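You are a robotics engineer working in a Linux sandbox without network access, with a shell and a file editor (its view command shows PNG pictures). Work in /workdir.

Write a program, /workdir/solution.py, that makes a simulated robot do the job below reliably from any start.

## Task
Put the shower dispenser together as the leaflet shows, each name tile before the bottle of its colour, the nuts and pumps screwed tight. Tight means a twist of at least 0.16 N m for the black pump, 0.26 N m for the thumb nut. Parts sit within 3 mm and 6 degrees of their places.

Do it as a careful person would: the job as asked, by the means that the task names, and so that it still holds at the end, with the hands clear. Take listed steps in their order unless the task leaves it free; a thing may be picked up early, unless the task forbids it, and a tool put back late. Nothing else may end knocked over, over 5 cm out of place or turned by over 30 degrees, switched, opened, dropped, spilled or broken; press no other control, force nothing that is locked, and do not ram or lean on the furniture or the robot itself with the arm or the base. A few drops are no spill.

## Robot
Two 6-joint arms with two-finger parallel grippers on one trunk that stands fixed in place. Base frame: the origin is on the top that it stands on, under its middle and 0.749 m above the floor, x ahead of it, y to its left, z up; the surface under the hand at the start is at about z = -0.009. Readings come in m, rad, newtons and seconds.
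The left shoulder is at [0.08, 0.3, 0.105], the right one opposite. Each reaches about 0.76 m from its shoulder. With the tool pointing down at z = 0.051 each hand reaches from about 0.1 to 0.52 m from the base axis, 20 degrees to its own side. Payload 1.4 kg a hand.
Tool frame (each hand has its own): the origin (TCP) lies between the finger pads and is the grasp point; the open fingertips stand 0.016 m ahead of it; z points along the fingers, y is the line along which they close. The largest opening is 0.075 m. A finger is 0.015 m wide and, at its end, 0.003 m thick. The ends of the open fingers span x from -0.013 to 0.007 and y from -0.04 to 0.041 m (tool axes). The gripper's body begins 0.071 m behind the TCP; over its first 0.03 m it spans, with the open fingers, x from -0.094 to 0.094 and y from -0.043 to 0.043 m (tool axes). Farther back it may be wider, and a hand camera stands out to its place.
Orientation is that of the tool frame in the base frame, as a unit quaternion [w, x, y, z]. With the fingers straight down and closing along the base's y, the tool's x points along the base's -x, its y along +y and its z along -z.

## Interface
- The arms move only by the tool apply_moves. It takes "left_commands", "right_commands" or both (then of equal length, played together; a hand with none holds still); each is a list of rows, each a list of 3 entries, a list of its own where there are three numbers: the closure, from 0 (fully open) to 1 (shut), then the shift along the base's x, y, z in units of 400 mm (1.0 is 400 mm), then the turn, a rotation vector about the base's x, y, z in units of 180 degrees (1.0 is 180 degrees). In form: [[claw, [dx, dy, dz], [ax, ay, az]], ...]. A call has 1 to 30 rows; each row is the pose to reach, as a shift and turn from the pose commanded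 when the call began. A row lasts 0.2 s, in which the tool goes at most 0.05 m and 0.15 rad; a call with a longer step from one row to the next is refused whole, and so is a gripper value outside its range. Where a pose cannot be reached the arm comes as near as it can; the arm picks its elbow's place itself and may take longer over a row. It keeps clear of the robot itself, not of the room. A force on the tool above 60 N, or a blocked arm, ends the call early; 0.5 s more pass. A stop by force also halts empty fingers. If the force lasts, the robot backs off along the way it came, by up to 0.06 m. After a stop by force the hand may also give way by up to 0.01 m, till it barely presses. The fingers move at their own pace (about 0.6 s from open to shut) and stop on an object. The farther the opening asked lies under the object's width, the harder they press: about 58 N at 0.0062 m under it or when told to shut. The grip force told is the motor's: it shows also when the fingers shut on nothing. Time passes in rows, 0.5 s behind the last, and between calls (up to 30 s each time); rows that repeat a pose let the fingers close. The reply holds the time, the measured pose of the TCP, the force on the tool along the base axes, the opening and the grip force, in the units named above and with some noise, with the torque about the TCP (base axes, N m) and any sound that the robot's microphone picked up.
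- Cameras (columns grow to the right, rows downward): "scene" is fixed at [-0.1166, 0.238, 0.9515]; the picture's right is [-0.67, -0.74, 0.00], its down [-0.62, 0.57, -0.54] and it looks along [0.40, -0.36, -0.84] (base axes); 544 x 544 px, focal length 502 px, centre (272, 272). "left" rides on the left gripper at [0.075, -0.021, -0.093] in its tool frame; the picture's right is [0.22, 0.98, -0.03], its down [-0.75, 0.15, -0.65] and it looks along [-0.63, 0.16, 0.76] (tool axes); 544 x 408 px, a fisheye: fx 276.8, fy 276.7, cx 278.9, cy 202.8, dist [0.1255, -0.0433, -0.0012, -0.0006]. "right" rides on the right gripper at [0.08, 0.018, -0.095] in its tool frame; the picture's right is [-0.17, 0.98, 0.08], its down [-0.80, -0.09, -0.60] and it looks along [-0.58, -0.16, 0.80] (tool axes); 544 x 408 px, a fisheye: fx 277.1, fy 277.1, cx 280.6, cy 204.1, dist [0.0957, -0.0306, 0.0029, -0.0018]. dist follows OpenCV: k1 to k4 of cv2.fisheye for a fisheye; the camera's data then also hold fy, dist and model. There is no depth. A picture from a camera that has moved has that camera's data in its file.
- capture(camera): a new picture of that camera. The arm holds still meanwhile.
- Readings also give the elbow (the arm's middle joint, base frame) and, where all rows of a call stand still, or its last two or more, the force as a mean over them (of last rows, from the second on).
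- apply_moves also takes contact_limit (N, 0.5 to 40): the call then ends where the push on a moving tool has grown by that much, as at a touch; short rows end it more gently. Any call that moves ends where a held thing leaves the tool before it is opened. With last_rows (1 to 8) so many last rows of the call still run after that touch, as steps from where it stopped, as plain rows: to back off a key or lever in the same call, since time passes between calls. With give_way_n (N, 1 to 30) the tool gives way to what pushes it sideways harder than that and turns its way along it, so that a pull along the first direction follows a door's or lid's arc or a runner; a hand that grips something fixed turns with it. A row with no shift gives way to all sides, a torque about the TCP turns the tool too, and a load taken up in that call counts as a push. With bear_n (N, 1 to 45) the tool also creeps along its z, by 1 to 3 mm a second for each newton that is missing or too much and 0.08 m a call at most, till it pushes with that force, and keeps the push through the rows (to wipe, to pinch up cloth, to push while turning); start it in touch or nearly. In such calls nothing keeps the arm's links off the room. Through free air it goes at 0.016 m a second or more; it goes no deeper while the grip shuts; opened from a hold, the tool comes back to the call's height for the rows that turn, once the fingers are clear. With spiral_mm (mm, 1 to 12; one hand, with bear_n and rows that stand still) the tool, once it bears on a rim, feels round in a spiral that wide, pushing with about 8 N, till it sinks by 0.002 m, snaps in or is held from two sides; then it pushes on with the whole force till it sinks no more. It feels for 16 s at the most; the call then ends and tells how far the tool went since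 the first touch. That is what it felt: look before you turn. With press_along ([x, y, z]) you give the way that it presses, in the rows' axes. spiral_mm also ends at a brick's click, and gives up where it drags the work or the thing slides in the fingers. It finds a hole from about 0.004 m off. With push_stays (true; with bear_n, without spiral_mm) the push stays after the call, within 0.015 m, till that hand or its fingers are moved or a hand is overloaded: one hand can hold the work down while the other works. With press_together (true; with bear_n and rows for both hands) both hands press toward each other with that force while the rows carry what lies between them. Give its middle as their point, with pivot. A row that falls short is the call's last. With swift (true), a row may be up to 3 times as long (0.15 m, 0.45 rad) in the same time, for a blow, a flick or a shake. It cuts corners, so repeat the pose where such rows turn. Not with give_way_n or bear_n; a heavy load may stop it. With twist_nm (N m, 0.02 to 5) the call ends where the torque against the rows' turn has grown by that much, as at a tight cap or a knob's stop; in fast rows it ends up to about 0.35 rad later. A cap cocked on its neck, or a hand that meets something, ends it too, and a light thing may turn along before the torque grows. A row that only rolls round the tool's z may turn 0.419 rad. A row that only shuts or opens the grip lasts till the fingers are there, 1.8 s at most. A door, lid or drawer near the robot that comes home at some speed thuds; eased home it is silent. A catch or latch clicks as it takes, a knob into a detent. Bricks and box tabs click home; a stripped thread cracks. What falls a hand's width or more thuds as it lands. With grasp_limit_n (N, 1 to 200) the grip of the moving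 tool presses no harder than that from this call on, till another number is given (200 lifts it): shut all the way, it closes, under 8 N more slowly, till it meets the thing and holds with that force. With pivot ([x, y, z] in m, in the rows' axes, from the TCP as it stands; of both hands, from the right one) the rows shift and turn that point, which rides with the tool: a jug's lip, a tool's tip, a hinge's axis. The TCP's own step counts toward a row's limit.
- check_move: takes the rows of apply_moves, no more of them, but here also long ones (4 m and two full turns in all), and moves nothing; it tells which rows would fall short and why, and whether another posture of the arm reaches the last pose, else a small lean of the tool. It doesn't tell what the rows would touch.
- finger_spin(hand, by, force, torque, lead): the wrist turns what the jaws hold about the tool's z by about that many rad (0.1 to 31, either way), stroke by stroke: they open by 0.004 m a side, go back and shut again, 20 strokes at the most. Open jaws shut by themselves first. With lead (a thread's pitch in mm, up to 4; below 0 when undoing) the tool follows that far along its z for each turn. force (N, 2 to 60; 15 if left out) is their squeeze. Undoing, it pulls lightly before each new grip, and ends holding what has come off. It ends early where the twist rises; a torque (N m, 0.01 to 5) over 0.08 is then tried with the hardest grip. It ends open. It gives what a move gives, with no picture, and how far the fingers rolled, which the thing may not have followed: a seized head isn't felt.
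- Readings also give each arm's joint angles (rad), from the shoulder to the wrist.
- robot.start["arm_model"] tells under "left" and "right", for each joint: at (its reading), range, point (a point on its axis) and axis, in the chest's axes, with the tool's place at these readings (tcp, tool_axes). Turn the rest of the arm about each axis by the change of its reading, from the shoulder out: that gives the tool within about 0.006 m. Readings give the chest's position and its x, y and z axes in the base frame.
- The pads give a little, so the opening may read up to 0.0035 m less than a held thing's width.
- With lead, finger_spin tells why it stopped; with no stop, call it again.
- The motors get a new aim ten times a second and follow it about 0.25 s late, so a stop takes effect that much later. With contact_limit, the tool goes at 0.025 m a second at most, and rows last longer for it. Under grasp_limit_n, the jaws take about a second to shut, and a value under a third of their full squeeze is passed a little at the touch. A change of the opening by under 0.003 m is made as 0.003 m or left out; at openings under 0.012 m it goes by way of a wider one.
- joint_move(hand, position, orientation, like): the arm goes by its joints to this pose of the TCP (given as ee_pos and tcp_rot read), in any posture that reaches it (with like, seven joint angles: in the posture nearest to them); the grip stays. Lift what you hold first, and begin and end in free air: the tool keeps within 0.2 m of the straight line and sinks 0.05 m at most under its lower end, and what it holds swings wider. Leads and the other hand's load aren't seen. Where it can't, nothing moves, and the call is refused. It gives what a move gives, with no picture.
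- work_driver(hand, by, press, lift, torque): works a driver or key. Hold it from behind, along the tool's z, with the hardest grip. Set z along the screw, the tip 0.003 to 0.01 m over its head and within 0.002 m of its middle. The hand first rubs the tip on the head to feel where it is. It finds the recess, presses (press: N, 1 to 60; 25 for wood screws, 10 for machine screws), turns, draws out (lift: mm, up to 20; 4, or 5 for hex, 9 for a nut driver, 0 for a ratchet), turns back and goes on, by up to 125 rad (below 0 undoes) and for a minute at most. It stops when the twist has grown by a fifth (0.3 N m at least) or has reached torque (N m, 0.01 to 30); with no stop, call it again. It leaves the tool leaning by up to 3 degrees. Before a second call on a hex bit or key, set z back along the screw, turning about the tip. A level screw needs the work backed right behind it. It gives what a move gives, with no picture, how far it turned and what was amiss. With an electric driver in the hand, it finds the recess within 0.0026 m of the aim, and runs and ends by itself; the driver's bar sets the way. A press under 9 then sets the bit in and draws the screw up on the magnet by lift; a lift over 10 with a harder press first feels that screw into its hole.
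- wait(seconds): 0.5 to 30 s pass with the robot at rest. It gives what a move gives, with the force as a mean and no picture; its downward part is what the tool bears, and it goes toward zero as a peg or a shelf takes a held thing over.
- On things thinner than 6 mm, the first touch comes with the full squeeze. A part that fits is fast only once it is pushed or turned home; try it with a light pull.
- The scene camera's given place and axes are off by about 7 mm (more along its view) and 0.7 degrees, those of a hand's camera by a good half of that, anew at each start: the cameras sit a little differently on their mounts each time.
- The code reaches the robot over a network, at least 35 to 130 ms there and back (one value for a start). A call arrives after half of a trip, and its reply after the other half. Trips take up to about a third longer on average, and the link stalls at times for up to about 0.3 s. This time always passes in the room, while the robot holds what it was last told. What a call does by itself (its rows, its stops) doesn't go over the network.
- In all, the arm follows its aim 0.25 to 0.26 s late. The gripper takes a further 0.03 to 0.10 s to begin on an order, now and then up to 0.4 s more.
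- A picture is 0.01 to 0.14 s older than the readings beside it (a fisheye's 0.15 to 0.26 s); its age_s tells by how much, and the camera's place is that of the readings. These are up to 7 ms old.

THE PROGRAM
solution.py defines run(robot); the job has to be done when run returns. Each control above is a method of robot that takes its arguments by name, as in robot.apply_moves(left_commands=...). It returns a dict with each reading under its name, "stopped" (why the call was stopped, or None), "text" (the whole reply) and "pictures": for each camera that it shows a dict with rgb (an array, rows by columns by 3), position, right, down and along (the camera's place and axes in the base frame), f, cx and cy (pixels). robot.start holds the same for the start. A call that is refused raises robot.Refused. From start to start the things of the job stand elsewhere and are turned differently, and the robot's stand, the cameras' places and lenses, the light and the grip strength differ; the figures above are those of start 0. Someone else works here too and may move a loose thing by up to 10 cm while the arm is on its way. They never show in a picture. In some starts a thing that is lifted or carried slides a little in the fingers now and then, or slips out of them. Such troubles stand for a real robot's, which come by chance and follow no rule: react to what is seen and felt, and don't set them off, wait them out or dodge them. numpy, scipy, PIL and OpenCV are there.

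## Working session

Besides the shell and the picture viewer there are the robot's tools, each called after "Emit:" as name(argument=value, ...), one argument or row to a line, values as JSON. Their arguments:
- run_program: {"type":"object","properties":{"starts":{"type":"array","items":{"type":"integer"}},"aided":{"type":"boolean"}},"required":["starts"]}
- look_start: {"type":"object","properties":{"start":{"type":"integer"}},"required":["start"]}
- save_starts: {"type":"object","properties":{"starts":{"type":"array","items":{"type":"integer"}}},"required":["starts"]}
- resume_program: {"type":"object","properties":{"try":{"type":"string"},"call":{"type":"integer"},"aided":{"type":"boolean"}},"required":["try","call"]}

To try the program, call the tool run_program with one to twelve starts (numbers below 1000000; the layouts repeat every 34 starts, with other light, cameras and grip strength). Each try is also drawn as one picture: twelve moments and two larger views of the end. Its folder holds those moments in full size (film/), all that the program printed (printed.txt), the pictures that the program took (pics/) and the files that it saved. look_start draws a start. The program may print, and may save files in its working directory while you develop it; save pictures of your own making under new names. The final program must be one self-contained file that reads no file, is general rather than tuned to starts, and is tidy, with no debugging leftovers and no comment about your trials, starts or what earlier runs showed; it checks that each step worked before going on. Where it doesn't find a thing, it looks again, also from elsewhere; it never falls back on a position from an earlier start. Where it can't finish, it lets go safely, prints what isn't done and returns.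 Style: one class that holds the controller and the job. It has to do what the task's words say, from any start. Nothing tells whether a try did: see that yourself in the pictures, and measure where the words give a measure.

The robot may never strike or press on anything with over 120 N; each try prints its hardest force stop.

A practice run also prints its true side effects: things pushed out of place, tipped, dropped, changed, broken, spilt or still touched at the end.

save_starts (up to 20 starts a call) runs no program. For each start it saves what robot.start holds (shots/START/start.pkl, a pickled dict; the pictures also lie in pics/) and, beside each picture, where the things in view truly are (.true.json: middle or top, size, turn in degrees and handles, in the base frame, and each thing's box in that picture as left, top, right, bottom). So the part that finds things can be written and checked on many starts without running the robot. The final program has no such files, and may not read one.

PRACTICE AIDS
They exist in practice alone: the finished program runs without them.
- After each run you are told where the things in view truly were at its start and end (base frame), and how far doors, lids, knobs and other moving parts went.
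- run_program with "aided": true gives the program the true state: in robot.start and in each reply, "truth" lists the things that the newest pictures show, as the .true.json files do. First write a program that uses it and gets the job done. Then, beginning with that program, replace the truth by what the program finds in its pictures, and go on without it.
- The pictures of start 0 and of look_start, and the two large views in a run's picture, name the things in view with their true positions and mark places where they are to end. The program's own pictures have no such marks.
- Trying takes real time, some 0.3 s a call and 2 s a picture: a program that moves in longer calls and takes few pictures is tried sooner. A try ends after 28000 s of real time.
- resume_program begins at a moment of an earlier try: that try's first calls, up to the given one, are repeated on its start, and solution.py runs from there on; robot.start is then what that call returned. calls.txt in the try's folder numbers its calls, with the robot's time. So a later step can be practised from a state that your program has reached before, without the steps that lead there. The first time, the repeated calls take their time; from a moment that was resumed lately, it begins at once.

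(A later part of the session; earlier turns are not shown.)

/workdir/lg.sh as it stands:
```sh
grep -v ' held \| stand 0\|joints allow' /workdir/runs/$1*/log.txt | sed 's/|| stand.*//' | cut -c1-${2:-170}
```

```bash
cd /workdir && ./lg.sh 023 210 | sed -n '/=====/,$p' | grep -v 'settle' | sed 's/  */ /g; s/ tilt 0//' | head -50; ls runs/023*/ | tr '\n' ' ' | cut -c1-1200
```

```text
222 t425 =====
222 t425 TAKE pump right cost 2.0 lean -84 [ 0.35 -0.47 0.02] 
226 t434 refit pump 0.68 [0.6 0.5 -0.7 | 0.0 -0.0 0.2]
231 t441 width 30.6 of 31.3
236 t454 OVER [0.4 2.8 104.7 | 1.1 -1.5 0.6] [0.4, 0.2, -0.5] black pump [ 72. 11. 217.] foot 150 yaw -11 tilt 2 
242 t459 OVER [1.7 0.3 100.2 | -0.8 -0.1 0.6] [0.0, 0.7, 0.4] black pump [ 73. 8. 212.] foot 145 yaw -12 tilt 3 
248 t464 OVER [1.0 0.8 101.5 | -0.4 0.2 0.8] [-1.0, 0.2, 0.0] black pump [ 72. 9. 214.] foot 146 yaw -12 tilt 3 
251 t466 OVER [-3.5 1.5 96.1 | -0.4 -0.7 0.8] [-0.6, -0.9, 1.0] black pump [ 65. 10. 208.] foot 141 yaw -12 tilt 3 
256 t471 OVER [1.6 0.5 102.7 | -0.7 0.9 1.0] [0.8, 0.9, -0.1] black pump [ 70. 8. 215.] foot 147 yaw -12 tilt 4 
261 t474 OVER [2.1 0.8 102.0 | -0.8 0.7 1.1] [-0.8, 0.5, -0.4] black pump [ 70. 8. 214.] foot 146 yaw -12 tilt 4 
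264 t477 OVER [-3.6 1.7 96.0 | -0.5 -0.0 1.1] [-0.9, -1.1, 1.7] black pump [ 64. 10. 208.] foot 141 yaw -12 tilt 3 
270 t482 OVER [2.7 0.7 103.3 | -0.6 1.4 1.1] [-0.2, -1.3, -0.4] black pump [ 70. 8. 215.] foot 147 yaw -12 tilt 4 
274 t485 OVER [2.4 0.8 101.7 | -0.7 1.0 1.1] [-0.4, -0.6, -0.3] black pump [ 70. 8. 214.] foot 146 yaw -12 tilt 4 
277 t487 OVER [-2.9 1.4 96.2 | -0.5 0.5 1.0] [-0.7, -2.3, 1.7] black pump [ 64. 10. 208.] foot 141 yaw -12 tilt 3 
282 t492 OVER [2.5 1.2 100.6 | -0.8 0.9 1.0] [0.3, 1.4, 1.3] black pump [ 69. 9. 212.] foot 145 yaw -12 tilt 4 
288 t496 OVER [2.2 0.9 101.1 | -0.8 0.8 1.3] [0.4, -1.1, -0.5] black pump [ 69. 8. 213.] foot 145 yaw -12 tilt 4 
291 t498 OVER [-2.6 1.4 96.3 | -0.6 0.2 1.3] [-0.3, -1.8, 1.9] black pump [ 64. 10. 208.] foot 141 yaw -12 tilt 3 
299 t506 OVER [2.7 1.6 104.1 | -0.3 0.9 1.3] [0.5, -0.6, -0.6] black pump [ 70. 9. 216.] foot 149 yaw -12 tilt 4 
310 t516 OVER [3.1 0.8 100.9 | -0.6 0.7 1.3] [0.4, 0.0, -0.7] black pump [ 71. 8. 213.] foot 145 yaw -12 tilt 3 
313 t518 OVER [-2.7 1.8 96.2 | -0.4 0.2 1.2] [-0.3, -1.2, 1.8] black pump [ 65. 11. 208.] foot 141 yaw -12 tilt 3 
318 t523 OVER [1.9 1.6 101.8 | -0.8 1.2 1.2] [0.1, 0.2, 0.1] black pump [ 68. 9. 214.] foot 146 yaw -12 tilt 4 
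325 t528 OVER [1.3 1.2 101.5 | -0.7 0.5 1.7] [0.4, 0.2, -0.3] black pump [ 68. 9. 213.] foot 146 yaw -12 tilt 4 
328 t531 OVER [-3.5 1.7 96.3 | -0.5 0.2 1.6] [-1.1, -1.5, 2.3] black pump [ 63. 11. 208.] foot 141 yaw -12 tilt 3 
334 t536 OVER [2.4 1.2 104.5 | -0.8 1.0 1.6] [0.6, 0.7, -0.2] black pump [ 68. 9. 216.] foot 148 yaw -12 tilt 4 
340 t541 OVER [0.6 1.5 100.7 | -0.7 0.7 1.7] [0.9, 0.3, 0.9] black pump [ 66. 9. 213.] foot 145 yaw -12 tilt 4 
343 t543 OVER [-6.4 2.4 88.6 | -1.0 -1.2 1.7] [0.1, 0.1, 0.2] black pump [ 63. 11. 200.] foot 133 yaw -12 tilt 2 
346 t547 OVER [-9.6 2.0 68.6 | -2.4 1.7 -0.1] [-0.1, -1.9, 12.8] black pump [ 65. 11. 182.] foot 114 yaw -11 tilt 3 
348 t547 OVER [-9.9 2.0 68.9 | -2.4 2.6 0.2] [-0.1, -1.9, 12.8] black pump [ 65. 11. 182.] foot 114 yaw -11 tilt 3 
calls.txt film film.png log.txt o_0202_refit.jpg o_0209_stand.jpg o_0213_stand.jpg o_0215_stand.jpg o_0217_stand.jpg o_0219_stand.jpg o_0222_stand.jpg o_0226_refit.jpg o_0235_stand.jpg o_0236_side.jpg o_0241_stand.jpg o_0242_side.jpg o_0247_stand.jpg o_0248_side.jpg o_0250_stand.jpg o_0251_side.jpg o_0255_stand.jpg o_0256_side.jpg o_0260_stand.jpg o_0261_side.jpg o_0263_stand.jpg o_0264_side.jpg o_0269_stand.jpg o_0270_side.jpg o_0273_stand.jpg o_0274_side.jpg o_0276_stand.jpg o_0277_side.jpg o_0281_stand.jpg o_0282_side.jpg o_0287_stand.jpg o_0288_side.jpg o_0290_stand.jpg o_0291_side.jpg o_0298_stand.jpg o_0299_side.jpg o_0309_stand.jpg o_0310_side.jpg o_0312_stand.jpg o_0313_side.jpg o_0317_stand.jpg o_0318_side.jpg o_0324_stand.jpg o_0325_side.jpg o_0327_stand.jpg o_0328_side.jpg o_0333_stand.jpg o_0334_side.jpg o_0339_stand.jpg o_0340_side.jpg o_0342_stand.jpg o_0343_side.jpg o_0345_stand.jpg o_0346_side.jpg o_0347_stand.jpg o_0348_side.jpg pics printed.txt solution.py 
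```

```bash
cd /workdir && ls && wc -l src/*.py dev/*.py
```

```text
build.py
data
dev
lay.py
lg.sh
m.py
pics
runs
shots
solution.py
src
start0
v
z.py
   111 src/00_geometry.py
   116 src/10_arm.py
   110 src/20_shapes.py
    94 src/25_parts.py
   147 src/30_vision.py
   133 src/35_calibration.py
   133 src/40_finding.py
    37 src/45_grips.py
   102 src/50_motion.py
    75 src/55_paths.py
   157 src/60_seeing.py
    61 src/65_planning.py
   112 src/70_handling.py
    43 dev/ba1.py
    65 dev/ba2.py
    49 dev/ba3.py
    14 dev/ba4.py
    21 dev/cam.py
    34 dev/core.py
    12 dev/ed.py
    42 dev/ex.py
    30 dev/exp.py
    34 dev/g1.py
    15 dev/g2.py
    60 dev/harness.py
    43 dev/kin.py
    24 dev/meas0.py
    48 dev/meas1.py
    12 dev/meas2.py
    14 dev/mont.py
    10 dev/plot.py
    13 dev/prep.py
  1408 dev/sol.py
   753 dev/sol_old.py
    27 dev/t_ba5.py
    15 dev/t_ba6.py
    17 dev/t_cal.py
     8 dev/t_det.py
    20 dev/t_det2.py
    16 dev/t_det3.py
    19 dev/t_det4.py
    28 dev/t_fing.py
    25 dev/t_fing2.py
    14 dev/t_h.py
    14 dev/t_leaf.py
    13 dev/t_nut.py
     8 dev/t_o.py
     9 dev/t_p3.py
    31 dev/t_plan.py
    14 dev/t_plan2.py
    30 dev/t_surv.py
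    22 dev/t_surv2.py
  4462 total
```

```bash
cd /workdir && cat src/00_geometry.py src/10_arm.py src/20_shapes.py src/25_parts.py
```

```text
"""Assemble the shower dispenser with two soft arms and their hand cameras.

The arms first look over the table and calibrate their joints and cameras on its
pattern. Parts are found and followed by fitting their outlines to the pictures.
Each part is then taken, carried and fitted in the order of the leaflet: bottles,
locking bar, thumb nuts, pumps, name tiles.

Poses are 4 x 4 matrices in the base frame, with z counted from the table's top;
units are m, rad, N and s.
"""
import functools
import itertools
import math
from types import SimpleNamespace as Record

import cv2
import numpy as np
from scipy.sparse.csgraph import dijkstra
from scipy.spatial.transform import Rotation

X, Y, Z = np.eye(3)
DEG = np.pi / 180


# ---------------------------------------------------------------- geometry

def length(v):
    return np.sqrt(np.sum(np.square(v), axis=-1))


def unit(v):
    return v / (length(v)[..., None] + 1e-12)


def dot(a, b):
    return np.sum(a * b, axis=-1)


def shift(x=0.0, y=0.0, z=0.0):
    """Translation; the arguments may be arrays."""
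    offset = np.stack(np.broadcast_arrays(x, y, z), -1)
    pose = np.tile(np.eye(4), offset.shape[:-1] + (1, 1))
    pose[..., :3, 3] = offset
    return pose


def turn(axis, angle):
    """Rotation about the axis "x", "y" or "z"; the angle may be an array."""
    i, j = {"x": (1, 2), "y": (2, 0), "z": (0, 1)}[axis]
    pose = np.tile(np.eye(4), np.shape(angle) + (1, 1))
    pose[..., i, i] = pose[..., j, j] = np.cos(angle)
    pose[..., j, i] = np.sin(angle)
    pose[..., i, j] = -np.sin(angle)
    return pose


def invert(pose):
    return np.linalg.inv(pose)


def apply(pose, points):
    """Points (n x 3) carried by one pose or by a stack of poses."""
    return points @ pose[..., :3, :3].swapaxes(-1, -2) + pose[..., None, :3, 3]


def nudge(pose, step):
    """The pose shifted by step[:3] and turned about its origin by step[3:]."""
    result = pose.copy()
    result[:3, 3] += step[:3]
    result[:3, :3] = Rotation.from_rotvec(step[3:]).as_matrix() @ pose[:3, :3]
    return result


def gap(start, end):
    """The step for nudge that leads from one pose to another."""
    spin = Rotation.from_matrix(end[:3, :3] @ start[:3, :3].T).as_rotvec()
    return np.r_[end[:3, 3] - start[:3, 3], spin]


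def between(start, end, step):
    """Poses on the straight way from start (left out) to end, step (m) or 5 * step (rad) apart at most."""
    whole = gap(start, end)
    count = int(max(length(whole[:3]), length(whole[3:]) / 5) / step) + 1
    return np.array([nudge(start, whole * (n + 1) / count) for n in range(count)])


def yaw_of(pose):
    return np.arctan2(pose[1, 0], pose[0, 0])


def grid(*axes):
    """Every combination of the given values, one flat array for each axis."""
    return [a.ravel() for a in np.meshgrid(*axes, indexing="ij")]


def shortest_way(roads, is_open):
    """The nodes on the shortest way from node 0 to node 1 by open roads, given their lengths; None if none is found."""
    is_open = functools.cache(lambda a, b, test=is_open: test([a, b]))
    for _ in range(150):
        onward = dijkstra(roads, indices=1, return_predecessors=True)[1]
        way = [0, onward[0]]
        while way[-1] > 1:
            way.append(onward[way[-1]])
        if way[-1] != 1:
            break
        blocked = [(a, b) for a, b in zip(way, way[1:]) if not is_open(a, b)]
        if not blocked:
            return way
        for a, b in blocked:
            roads[a, b] = roads[b, a] = 0
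    return None
# ---------------------------------------------------------------- the arms
# Joint angles q: swing, shoulder, elbow, wrist pitch, wrist yaw, roll.
# side is 1 for the left arm and -1 for the right one.

UPPER_ARM, FOREARM, WRIST, ELBOW_BEND = 0.264, 0.2522, 0.074, 0.2402
TCP_FROM_WRIST = np.array([0.044, 0.0, 0.1663])
JOINT_LOW = np.array([-2.58, -1.53, 0.3, -1.535, -1.5, -2.055])
JOINT_HIGH = np.array([2.58, 2.05, 3.05, 1.535, 1.5, 2.055])
FULL_OPENING = 0.075
# How far a joint's command must lead it to overcome its friction.
DEAD_BAND = np.array([0.6, 1.2, 1.05, 1.35, 1.0, 0.95]) * DEG
STIFFNESS = np.array([80, 80, 80, 40, 10, 10])
JOINT_SETS = np.array(list(itertools.product((0, 1), repeat=6))[1:])
# Expected value and spread of what is calibrated: six joint offsets, four flexes under weight and
# three plays; the camera's shift and turn on its mount; the shift and turn of the arm's base.
JOINT_TRIMS, CAMERA_TRIMS, BASE_TRIMS = np.s_[:13], np.s_[13:19], np.s_[19:]
TRIM_MEAN = np.r_[np.zeros(6), np.array([0.035, 0.03, 0.19, 0.18, 0.09, 0.05, 0.18]) * DEG,
                  np.zeros(6), 0, 0, 0.005, 0, -DEG, 0]
TRIM_SPREAD = np.r_[np.array([0.4, 0.5, 1, 1.7, 1.5, 2.5, 0.015, 0.02, 0.05, 0.07, 0.04, 0.06, 0.1]) * DEG,
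                    0.005, 0.003, 0.005, np.full(3, 0.25 * DEG), 0.01, 0.004, 0.006, np.array([0.2, 0.4, 0.1]) * DEG]


def linkage(base, q):
    """A point on each joint's axis, these axes, and the tool's pose."""
    swing, shoulder, elbow, pitch, yaw, roll = np.moveaxis(np.asarray(q, float), -1, 0)
    plane = base @ turn("z", swing)
    out, across, up, origin = np.moveaxis(plane[..., :3, :], -1, 0)
    points = [origin, origin + 0.02 * out]
    for size, angle in ((UPPER_ARM, shoulder), (FOREARM, shoulder + elbow - ELBOW_BEND),
                        (WRIST, shoulder + elbow + pitch)):
        points.append(points[-1] + size * (np.sin(angle)[..., None] * out + np.cos(angle)[..., None] * up))
    wrist = plane @ turn("y", shoulder + elbow + pitch)
    tool = wrist @ turn("x", yaw) @ turn("z", roll)
    tool[..., :3, 3] = points[-1] + tool[..., :3, :3] @ TCP_FROM_WRIST
    axes = [up, across, across, across, wrist[..., :3, 0], tool[..., :3, 2]]
    return np.stack(points + points[-1:], -2), np.stack(axes, -2), tool


def tool_pose(base, q):
    return linkage(base, q)[2]


def joint_angles(base, tool):
    """Inverse kinematics, elbow up; NaN where the pose is too far away."""
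    tool = invert(base) @ tool
    wrist = tool[..., :3, 3] - tool[..., :3, :3] @ TCP_FROM_WRIST
    swing = np.arctan2(wrist[..., 1], wrist[..., 0])
    local = turn("z", -swing) @ tool
    slope = np.arctan2(local[..., 0, 2], local[..., 2, 2]) % (2 * np.pi)
    out = length(wrist[..., :2]) - 0.02 - WRIST * np.sin(slope)
    up = wrist[..., 2] - WRIST * np.cos(slope)
    cosine = (out ** 2 + up ** 2 - UPPER_ARM ** 2 - FOREARM ** 2) / (2 * UPPER_ARM * FOREARM)
    bend = np.arccos(np.where(np.abs(cosine) <= 1, cosine, np.nan))
    shoulder = np.arctan2(out, up) - np.arctan2(FOREARM * np.sin(bend), UPPER_ARM + FOREARM * cosine)
    return np.stack([swing, shoulder, bend + ELBOW_BEND, slope - shoulder - bend - ELBOW_BEND,
                     -np.arcsin(np.clip(local[..., 1, 2], -1, 1)),
                     np.arctan2(local[..., 1, 0], local[..., 1, 1])], -1)


def jacobian(base, q, point):
    """Shift (rows 0-2) and turn (rows 3-5) of a point of the hand for each joint."""
    points, axes, _ = linkage(base, q)
    return np.r_[np.cross(axes, point - points).T, axes.T]


def error_terms(q, heading):
    """Matrix from the joint trims to the true joint angles less the readings."""
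    points, axes, tool = linkage(shift(), q)
    masses = np.array([1.47, 0.98, 0.47, 0.4, 0.7])
    centres = np.array([points[1:3].mean(0), points[2:4].mean(0), points[4], points[4] + 0.036 * tool[:3, 2],
                        points[4] + tool[:3, :3] @ [0.005, 0, 0.07]])
    levers = dot(np.cross(axes, Z), centres[:, None] - points)
    load = 9.81 * masses @ np.tril(levers, 1)
    play = np.diag([-heading, 0, 0, np.tanh(load[3] / 0.1), np.tanh(load[4] / 0.1), 0])
    return np.c_[np.eye(6), np.diag(load)[:, 1:5], play[:, [0, 3, 4]]]


def finger_balls(opening):
    """Balls (x, y, z, radius) that fill the two fingers, in the tool frame."""
    rows = ((0.014, 0.002, (-0.008, -0.002, 0.004)), (0.007, 0.0025, (-0.013, -0.005, 0.003)),
            (-0.002, 0.0035, (-0.02, -0.009, 0.002)), (-0.012, 0.0045, (-0.028, -0.014, 0.001)),
            (-0.024, 0.007, (-0.037, -0.019, -0.001)), (-0.038, 0.01, (-0.048, -0.026, -0.003)),
            (-0.056, 0.014, (-0.07, -0.05, -0.028, -0.006)), (-0.068, 0.009, (-0.092,)))
    return np.array([(x, sign * (opening / 2 + radius), z, radius)
                     for sign in (1, -1) for z, radius, places in rows for x in places])


def hand_balls(side, opening):
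    """Balls that fill the fingers, the gripper's body and its camera."""
    plate = [(x, y, -0.084, 0.014) for x in (-0.083, -0.058, -0.033, -0.008) for y in (-0.03, 0, 0.03)]
    motor = [(-0.044, 0, z, 0.033) for z in (-0.11, -0.14, -0.175)]
    stalk = [(x, -0.2 * x * side, -0.122, 0.012) for x in (0, 0.025, 0.05)]
    return np.r_[finger_balls(opening), plate, motor, stalk, [(0.087, -0.017 * side, -0.108, 0.024)]]


def link_balls(points, axes):
    """Balls that fill the arm from the shoulder to the wrist, in the base frame."""
    shoulder, elbow, knuckle, wrist = (points[..., i, :] for i in range(1, 5))
    crown = elbow + 0.06 * unit(np.cross(knuckle - elbow, axes[..., 1, :]))
    centres = ([shoulder + k * (elbow - shoulder) for k in (0.3, 0.53, 0.76, 1)]
               + [crown + k * (knuckle - crown) for k in (0.15, 0.36, 0.57, 0.78, 1)]
               + [wrist + 0.07 * unit(np.cross(wrist - knuckle, axes[..., 1, :]))])
    centres = np.stack(centres, -2)
    radii = np.array([0.042, 0.042, 0.042, 0.055, 0.055, 0.04, 0.04, 0.04, 0.045, 0.042])
    return np.concatenate([centres, np.broadcast_to(radii[:, None], centres.shape[:-1] + (1,))], -1)


def subdivide(path, step):
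    """The joint path, less its start, in steps of at most step (m) and 3 * step (rad) of the tool."""
    steps = []
    for start, end in zip(path, path[1:]):
        poses = tool_pose(shift(), np.linspace(start, end, 9))
        change = np.diff(poses, axis=0)
        fastest = max(length(change[:, :3, 3]).max(), length(length(change[:, :3, :3])).max() / 18 ** 0.5)
        steps.extend(np.linspace(start, end, int(8.2 * fastest / step) + 2)[1:])
    return np.array(steps)
# ---------------------------------------------------------------- shapes
# A piece is a pair (solids, edges).
# A solid is a row: centre, half sizes, 1 for a cylinder along z or 0 for a box.
# An edge sample is a row: point, tangent (anticlockwise round its face), normal of
# its face, normal of the face beyond, rounding radius, and the colour weights by
# which the inside stands out from the outside (zero if that isn't known).

ANY, DARK, LIGHT, YELLOW = (0, 0, 0), (-0.58, -0.58, -0.58), (0.58, 0.58, 0.58), (0.7, 0.35, -1.05)


def edge_rows(points, tangent, face, beyond, rounding, contrast):
    columns = [np.broadcast_to(c, points.shape) for c in (points, tangent, face, beyond)]
    return np.c_[np.hstack(columns), np.full(len(points), rounding), np.broadcast_to(contrast, points.shape)]


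def line(start, end, face, beyond, step, rounding=0.0, contrast=ANY):
    start, end = np.asarray(start, float), np.asarray(end, float)
    count = max(1, round(length(end - start) / step))
    points = start + (np.arange(count)[:, None] + 0.5) / count * (end - start)
    return edge_rows(points, unit(end - start), face, beyond, rounding, contrast)


def rim(centre, radius, facing=1, contrast=DARK, flat=True, count=16):
    """A circle that faces up or down: a hole in a face (flat) or a cylinder's end."""
    radial = turn("z", np.arange(count) * 2 * np.pi / count)[:, :3, 0]
    points, face, tangent = centre + radius * radial, facing * Z, np.cross(facing * Z, radial)
    edges = edge_rows(points, tangent, face, face if flat else radial, 0, contrast)
    if not flat:
        edges = np.r_[edges, edge_rows(points, -tangent, radial, face, 0, contrast)]
    return np.zeros((0, 7)), edges


def recess(centre, size_x, size_y, step, contrast=DARK):
    """The rim of a rectangular recess in a face that looks up."""
    corners = centre + np.array([(1, 1, 0), (-1, 1, 0), (-1, -1, 0), (1, -1, 0)]) * [size_x / 2, size_y / 2, 0]
    return np.zeros((0, 7)), np.vstack([line(corners[i - 1], corners[i], Z, Z, step, 0, contrast) for i in range(4)])


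def box(centre, size, step, rounding=0.0, contrast=ANY):
    half = np.array(size) / 2
    edges = []
    for face, beyond in itertools.permutations([X, Y, Z, -X, -Y, -Z], 2):
        along = np.cross(face, beyond) * (half - rounding)
        if along.any():
            middle = centre + (face + beyond) * (half - rounding)
            edges.append(line(middle - along, middle + along, face, beyond, step, rounding, contrast))
    return np.array([[*centre, *half, 0]]), np.vstack(edges)


def cylinder(x, y, bottom, top, radius, step, contrast=ANY, ends=(1, -1), count=16):
    low, high = np.array([x, y, bottom]), np.array([x, y, top])
    edges = [line(a, b, 0 * Z, 0 * Z, step, radius, contrast) for a, b in ((low, high), (high, low))]
    edges += [rim(high if end > 0 else low, radius, end, contrast, False, count)[1] for end in ends]
    return np.array([[*(low + high) / 2, radius, radius, (top - bottom) / 2, 1]]), np.vstack(edges)


def make_shape(pieces, scale=1.0):
    solids, edges = (np.vstack(rows) for rows in zip(*pieces))
    solids[:, :6] *= scale
    edges[:, [0, 1, 2, 12]] *= scale
    low, high = (solids[:, :3] - solids[:, 3:6]).min(0), (solids[:, :3] + solids[:, 3:6]).max(0)
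    return Record(solids=solids, edges=edges, low=low, high=high, centre=(low + high) / 2,
                  radius=length(high - low) / 2)


def centre_of(thing):
    return thing.pose[:3, :3] @ thing.shape.centre + thing.pose[:3, 3]


def corners_of(thing):
    """The eight corners of each of the thing's solids."""
    signs = np.array(grid(*[(-1, 1)] * 3)).T
    return apply(thing.pose, thing.shape.solids[:, None, :3] + signs * thing.shape.solids[:, None, 3:6])


def distance_to(shape, points):
    """Signed distance of points (in the shape's frame) from the shape."""
    nearest = np.full(len(points), np.inf)
    for solid in shape.solids:
        outside = np.abs(points - solid[:3]) - solid[3:6]
        if solid[6]:
            outside = np.c_[length(points[:, :2] - solid[:2]) - solid[3], outside[:, 2]]
        nearest = np.minimum(nearest, length(np.maximum(outside, 0)) + np.minimum(outside.max(1), 0))
    return nearest


def clearance(balls, thing):
    """For each row of balls (x, y, z, radius), its distance from the thing, if that is under 0.04."""
    shape, distance = thing.shape, np.full(balls.shape[:2], 0.04)
    local = (balls[..., :3] - thing.pose[:3, 3]) @ thing.pose[:3, :3]
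    outside = np.abs(local - shape.centre) - (shape.high - shape.centre)
    near = np.maximum(np.maximum(outside[..., 0], outside[..., 1]), outside[..., 2]) < balls[..., 3] + 0.04
    if near.any():
        distance[near] = distance_to(shape, local[near]) - balls[near, 3]
    return distance.min(1)


def hidden_by(shape, pose, eye, points, margin):
    """Which points the shape, grown by the margin, hides from the eye."""
    origin = (eye - pose[:3, 3]) @ pose[:3, :3] - shape.solids[:, :3]
    ray = ((points - eye) @ pose[:3, :3] + 1e-9)[:, None]
    half = np.maximum(shape.solids[:, 3:6] + margin, 1e-4)
    middle, spread = -origin / ray, np.abs(half / ray)
    enter, leave = (middle - spread).max(-1), (middle + spread).min(-1)
    square = dot(ray[..., :2], ray[..., :2])
    middle = -dot(ray[..., :2], origin[:, :2]) / square
    spread = middle ** 2 - (dot(origin[:, :2], origin[:, :2]) - half[:, 0] ** 2) / square
    spread = np.where(shape.solids[:, 6] > 0, np.sqrt(np.maximum(spread, 0)), np.inf)
    enter, leave = np.maximum(enter, middle - spread), np.minimum(leave, middle + spread)
    return ((enter < leave) & (leave > 0) & ((leave if margin > 0 else enter) < 1)).any(1)
# ---------------------------------------------------------------- the dispenser
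# Nominal sizes; one common scale is measured on the stand. The stand's x runs from
# left to right, its y from the name tiles to the bottles. A part's origin is the
# middle of its underside (for a pump, of its collar's).

PITCH, ROW_Y, SLOT_Y, POST_X = 0.075, 0.016, -0.04, 0.13
FLOOR_Z, PLATE_Z, POST_Z, STUD_Z = 0.008, 0.028, 0.114, 0.13
BODY_Z, NECK_Z, BAR_Z, NUT_Z, COLLAR_Z, TUBE_Z, TILE_Z = 0.105, 0.132, 0.006, 0.015, 0.019, -0.085, 0.034
TABLE_SIZE, LEAFLET_SIZE, LEAFLET_SLOPE = (1.3, 0.85), (0.42, 0.3), 60 * DEG
PLACES = (-PITCH, 0, PITCH)
# The range of turns in which a thing's front faces the robot.
FACING = (-165 * DEG, -15 * DEG)
# Where step 2 shows the three bottles, in parts of the leaflet's half width and of its height.
LEAFLET_BOTTLES = np.array([(-0.32, 0.685, 0), (-0.228, 0.675, 0), (-0.135, 0.665, 0)])
# For each kind of thing: how many there are, and what share of its outline must be seen.
STOCK = {"stand": (1, 0.55), "pump holder": (1, 0.2), "tile holder": (1, 0.35), "bar": (1, 0.56),
         "bottle": (3, 0.42), "tile": (3, 0.35), "pump": (3, 0.38), "nut": (2, 0.33)}


def pieces_of(kind):
    if kind == "stand":
        pieces = [box((0, 0, PLATE_Z / 2), (0.3, 0.11, PLATE_Z), 0.009)]
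        for x in PLACES:
            pieces += [recess((x, ROW_Y, PLATE_Z), 0.0497, 0.0497, 0.0085),
                       recess((x, SLOT_Y, PLATE_Z), 0.0475, 0.0074, 0.008)]
        for x in (-POST_X, POST_X):
            pieces += [cylinder(x, ROW_Y, PLATE_Z, POST_Z, 0.007, 0.01, ends=()),
                       cylinder(x, ROW_Y, POST_Z, STUD_Z, 0.003, 0.005, ends=())]
        return pieces
    if kind == "bottle":
        return [box((0, 0, BODY_Z / 2), (0.0475, 0.0475, BODY_Z), 0.0062, 0.0035),
                cylinder(0, 0, BODY_Z, NECK_Z, 0.0108, 0.0052, ends=()), rim(NECK_Z * Z, 0.0075)]
    if kind == "bar":
        return ([box((0, 0, BAR_Z / 2), (0.29, 0.038, BAR_Z), 0.009)]
                + [rim((x, 0, BAR_Z), 0.0128, contrast=ANY) for x in PLACES]
                + [rim((x, 0, BAR_Z), 0.004, count=8) for x in (-POST_X, POST_X)])
    if kind == "nut":
        return [cylinder(0, 0, 0.0035, NUT_Z, 0.013, 0.004, YELLOW, count=32), rim(NUT_Z * Z, 0.003, count=10),
                cylinder(0, 0, 0, 0.0035, 0.008, 0.004, YELLOW, (-1,))]
    if kind == "pump":
        return [cylinder(0, 0, 0, COLLAR_Z, 0.0155, 0.004, DARK), cylinder(0, 0, 0.033, 0.046, 0.01, 0.004, DARK),
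                cylinder(0, 0, COLLAR_Z, 0.033, 0.0045, 0.014, ends=()),
                cylinder(0, 0, TUBE_Z, 0, 0.0022, 0.005, LIGHT, (-1,), 6),
                box((0.019, 0, 0.04), (0.022, 0.007, 0.007), 0.005, 0.002, DARK)]
    if kind == "tile":
        return [box((0, 0, TILE_Z / 2), (0.046, 0.006, TILE_Z), 0.003)]
    if kind == "tile holder":
        return [box((0, 0, 0.008), (0.22, 0.05, 0.016), 0.008, contrast=YELLOW)]
    if kind == "pump holder":
        return [box(centre, size, 0.01, contrast=YELLOW) for centre, size in (
            ((0, 0, 0.004), (0.21, 0.08, 0.008)), ((0, 0, 0.095), (0.21, 0.05, 0.01)),
            ((-0.1, 0, 0.05), (0.01, 0.05, 0.1)), ((0.1, 0, 0.05), (0.01, 0.05, 0.1)))]
    if kind == "bar rest":
        return [box((x, 0, 0.006), (0.02, 0.05, 0.012), 1) for x in (-0.09, 0.09)]
    if kind == "table":
        return [(box((0, 0, -0.02), TABLE_SIZE + (0.04,), 1)[0], recess(0 * Z, *TABLE_SIZE, 0.02, ANY)[1])]
    if kind == "walls":
        return [box(centre, (2, 2, 2), 9) for centre in ((-1.8, 0, 0), (1.75, 0, 0), (0, 1.42, 0))]
    behind = box((0, LEAFLET_SIZE[1] / 2, -0.05), LEAFLET_SIZE + (0.1,), 1)[0]
    return [(behind, recess((0, LEAFLET_SIZE[1] / 2, 0), *LEAFLET_SIZE, 0.01, LIGHT)[1])]


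def rests_of(kind, scale):
    """The ways in which a thing may lie on the table, the usual one first."""
    return {
        "bottle": [shift(), shift(z=0.024 * scale) @ turn("y", 90 * DEG)],
        "bar": [shift(z=0.012 * scale), shift()],
        "nut": [shift(), shift(z=0.013 * scale) @ turn("y", 90 * DEG)],
        "pump": [shift(z=0.018 * scale) @ turn("y", -98 * DEG)],
        "tile": [shift(z=0.003 * scale) @ turn("x", 90 * DEG), shift()],
        "pump holder": [shift(), shift(z=0.105 * scale) @ turn("y", 90 * DEG)],
    }.get(kind, [shift()])


def make_thing(kind, pose, scale=1.0, pieces=None):
    return Record(kind=kind, pose=pose, shape=make_shape(pieces or pieces_of(kind), scale), seat=None)


def hand_of(arm):
    """The gripper, as a thing that hides others."""
    fingers = [box((x, sign * (arm.opening + thick) / 2, z), (0.012 - 2 * x, thick, size), 1) for sign in (1, -1)
               for x, z, thick, size in ((-0.006, 0.008, 0.006, 0.018), (-0.017, -0.014, 0.012, 0.028))]
    return make_thing("robot", arm.tool, pieces=fingers + [box((-0.04, 0, -0.13), (0.092, 0.08, 0.204), 1),
                                                           box((0.05, 0, -0.115), (0.12, 0.07, 0.05), 1)])


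def robot_fixtures(arms):
    """The scene camera's pole and the arms' feet."""
    ends = [cylinder(x, 0, bottom, top, radius, 1) for x, bottom, top, radius in (
        (0, 0, 0.065, 0.058), (0, 0, 0.12, 0.044), (-0.155, 0.52, 1, 0.07))]
    foot = [box((0, 0, -0.1), (0.08, 0.204, 0.03), 1), cylinder(0, 0, -0.1, 0.03, 0.05, 1)]
    return [make_thing("robot", shift(), pieces=ends),
            make_thing("robot", shift(z=0.105) @ turn("y", -0.346), pieces=[cylinder(0, 0, 0, 0.46, 0.027, 1)]),
            *(make_thing("robot", arm.base, pieces=foot) for arm in arms)]
```

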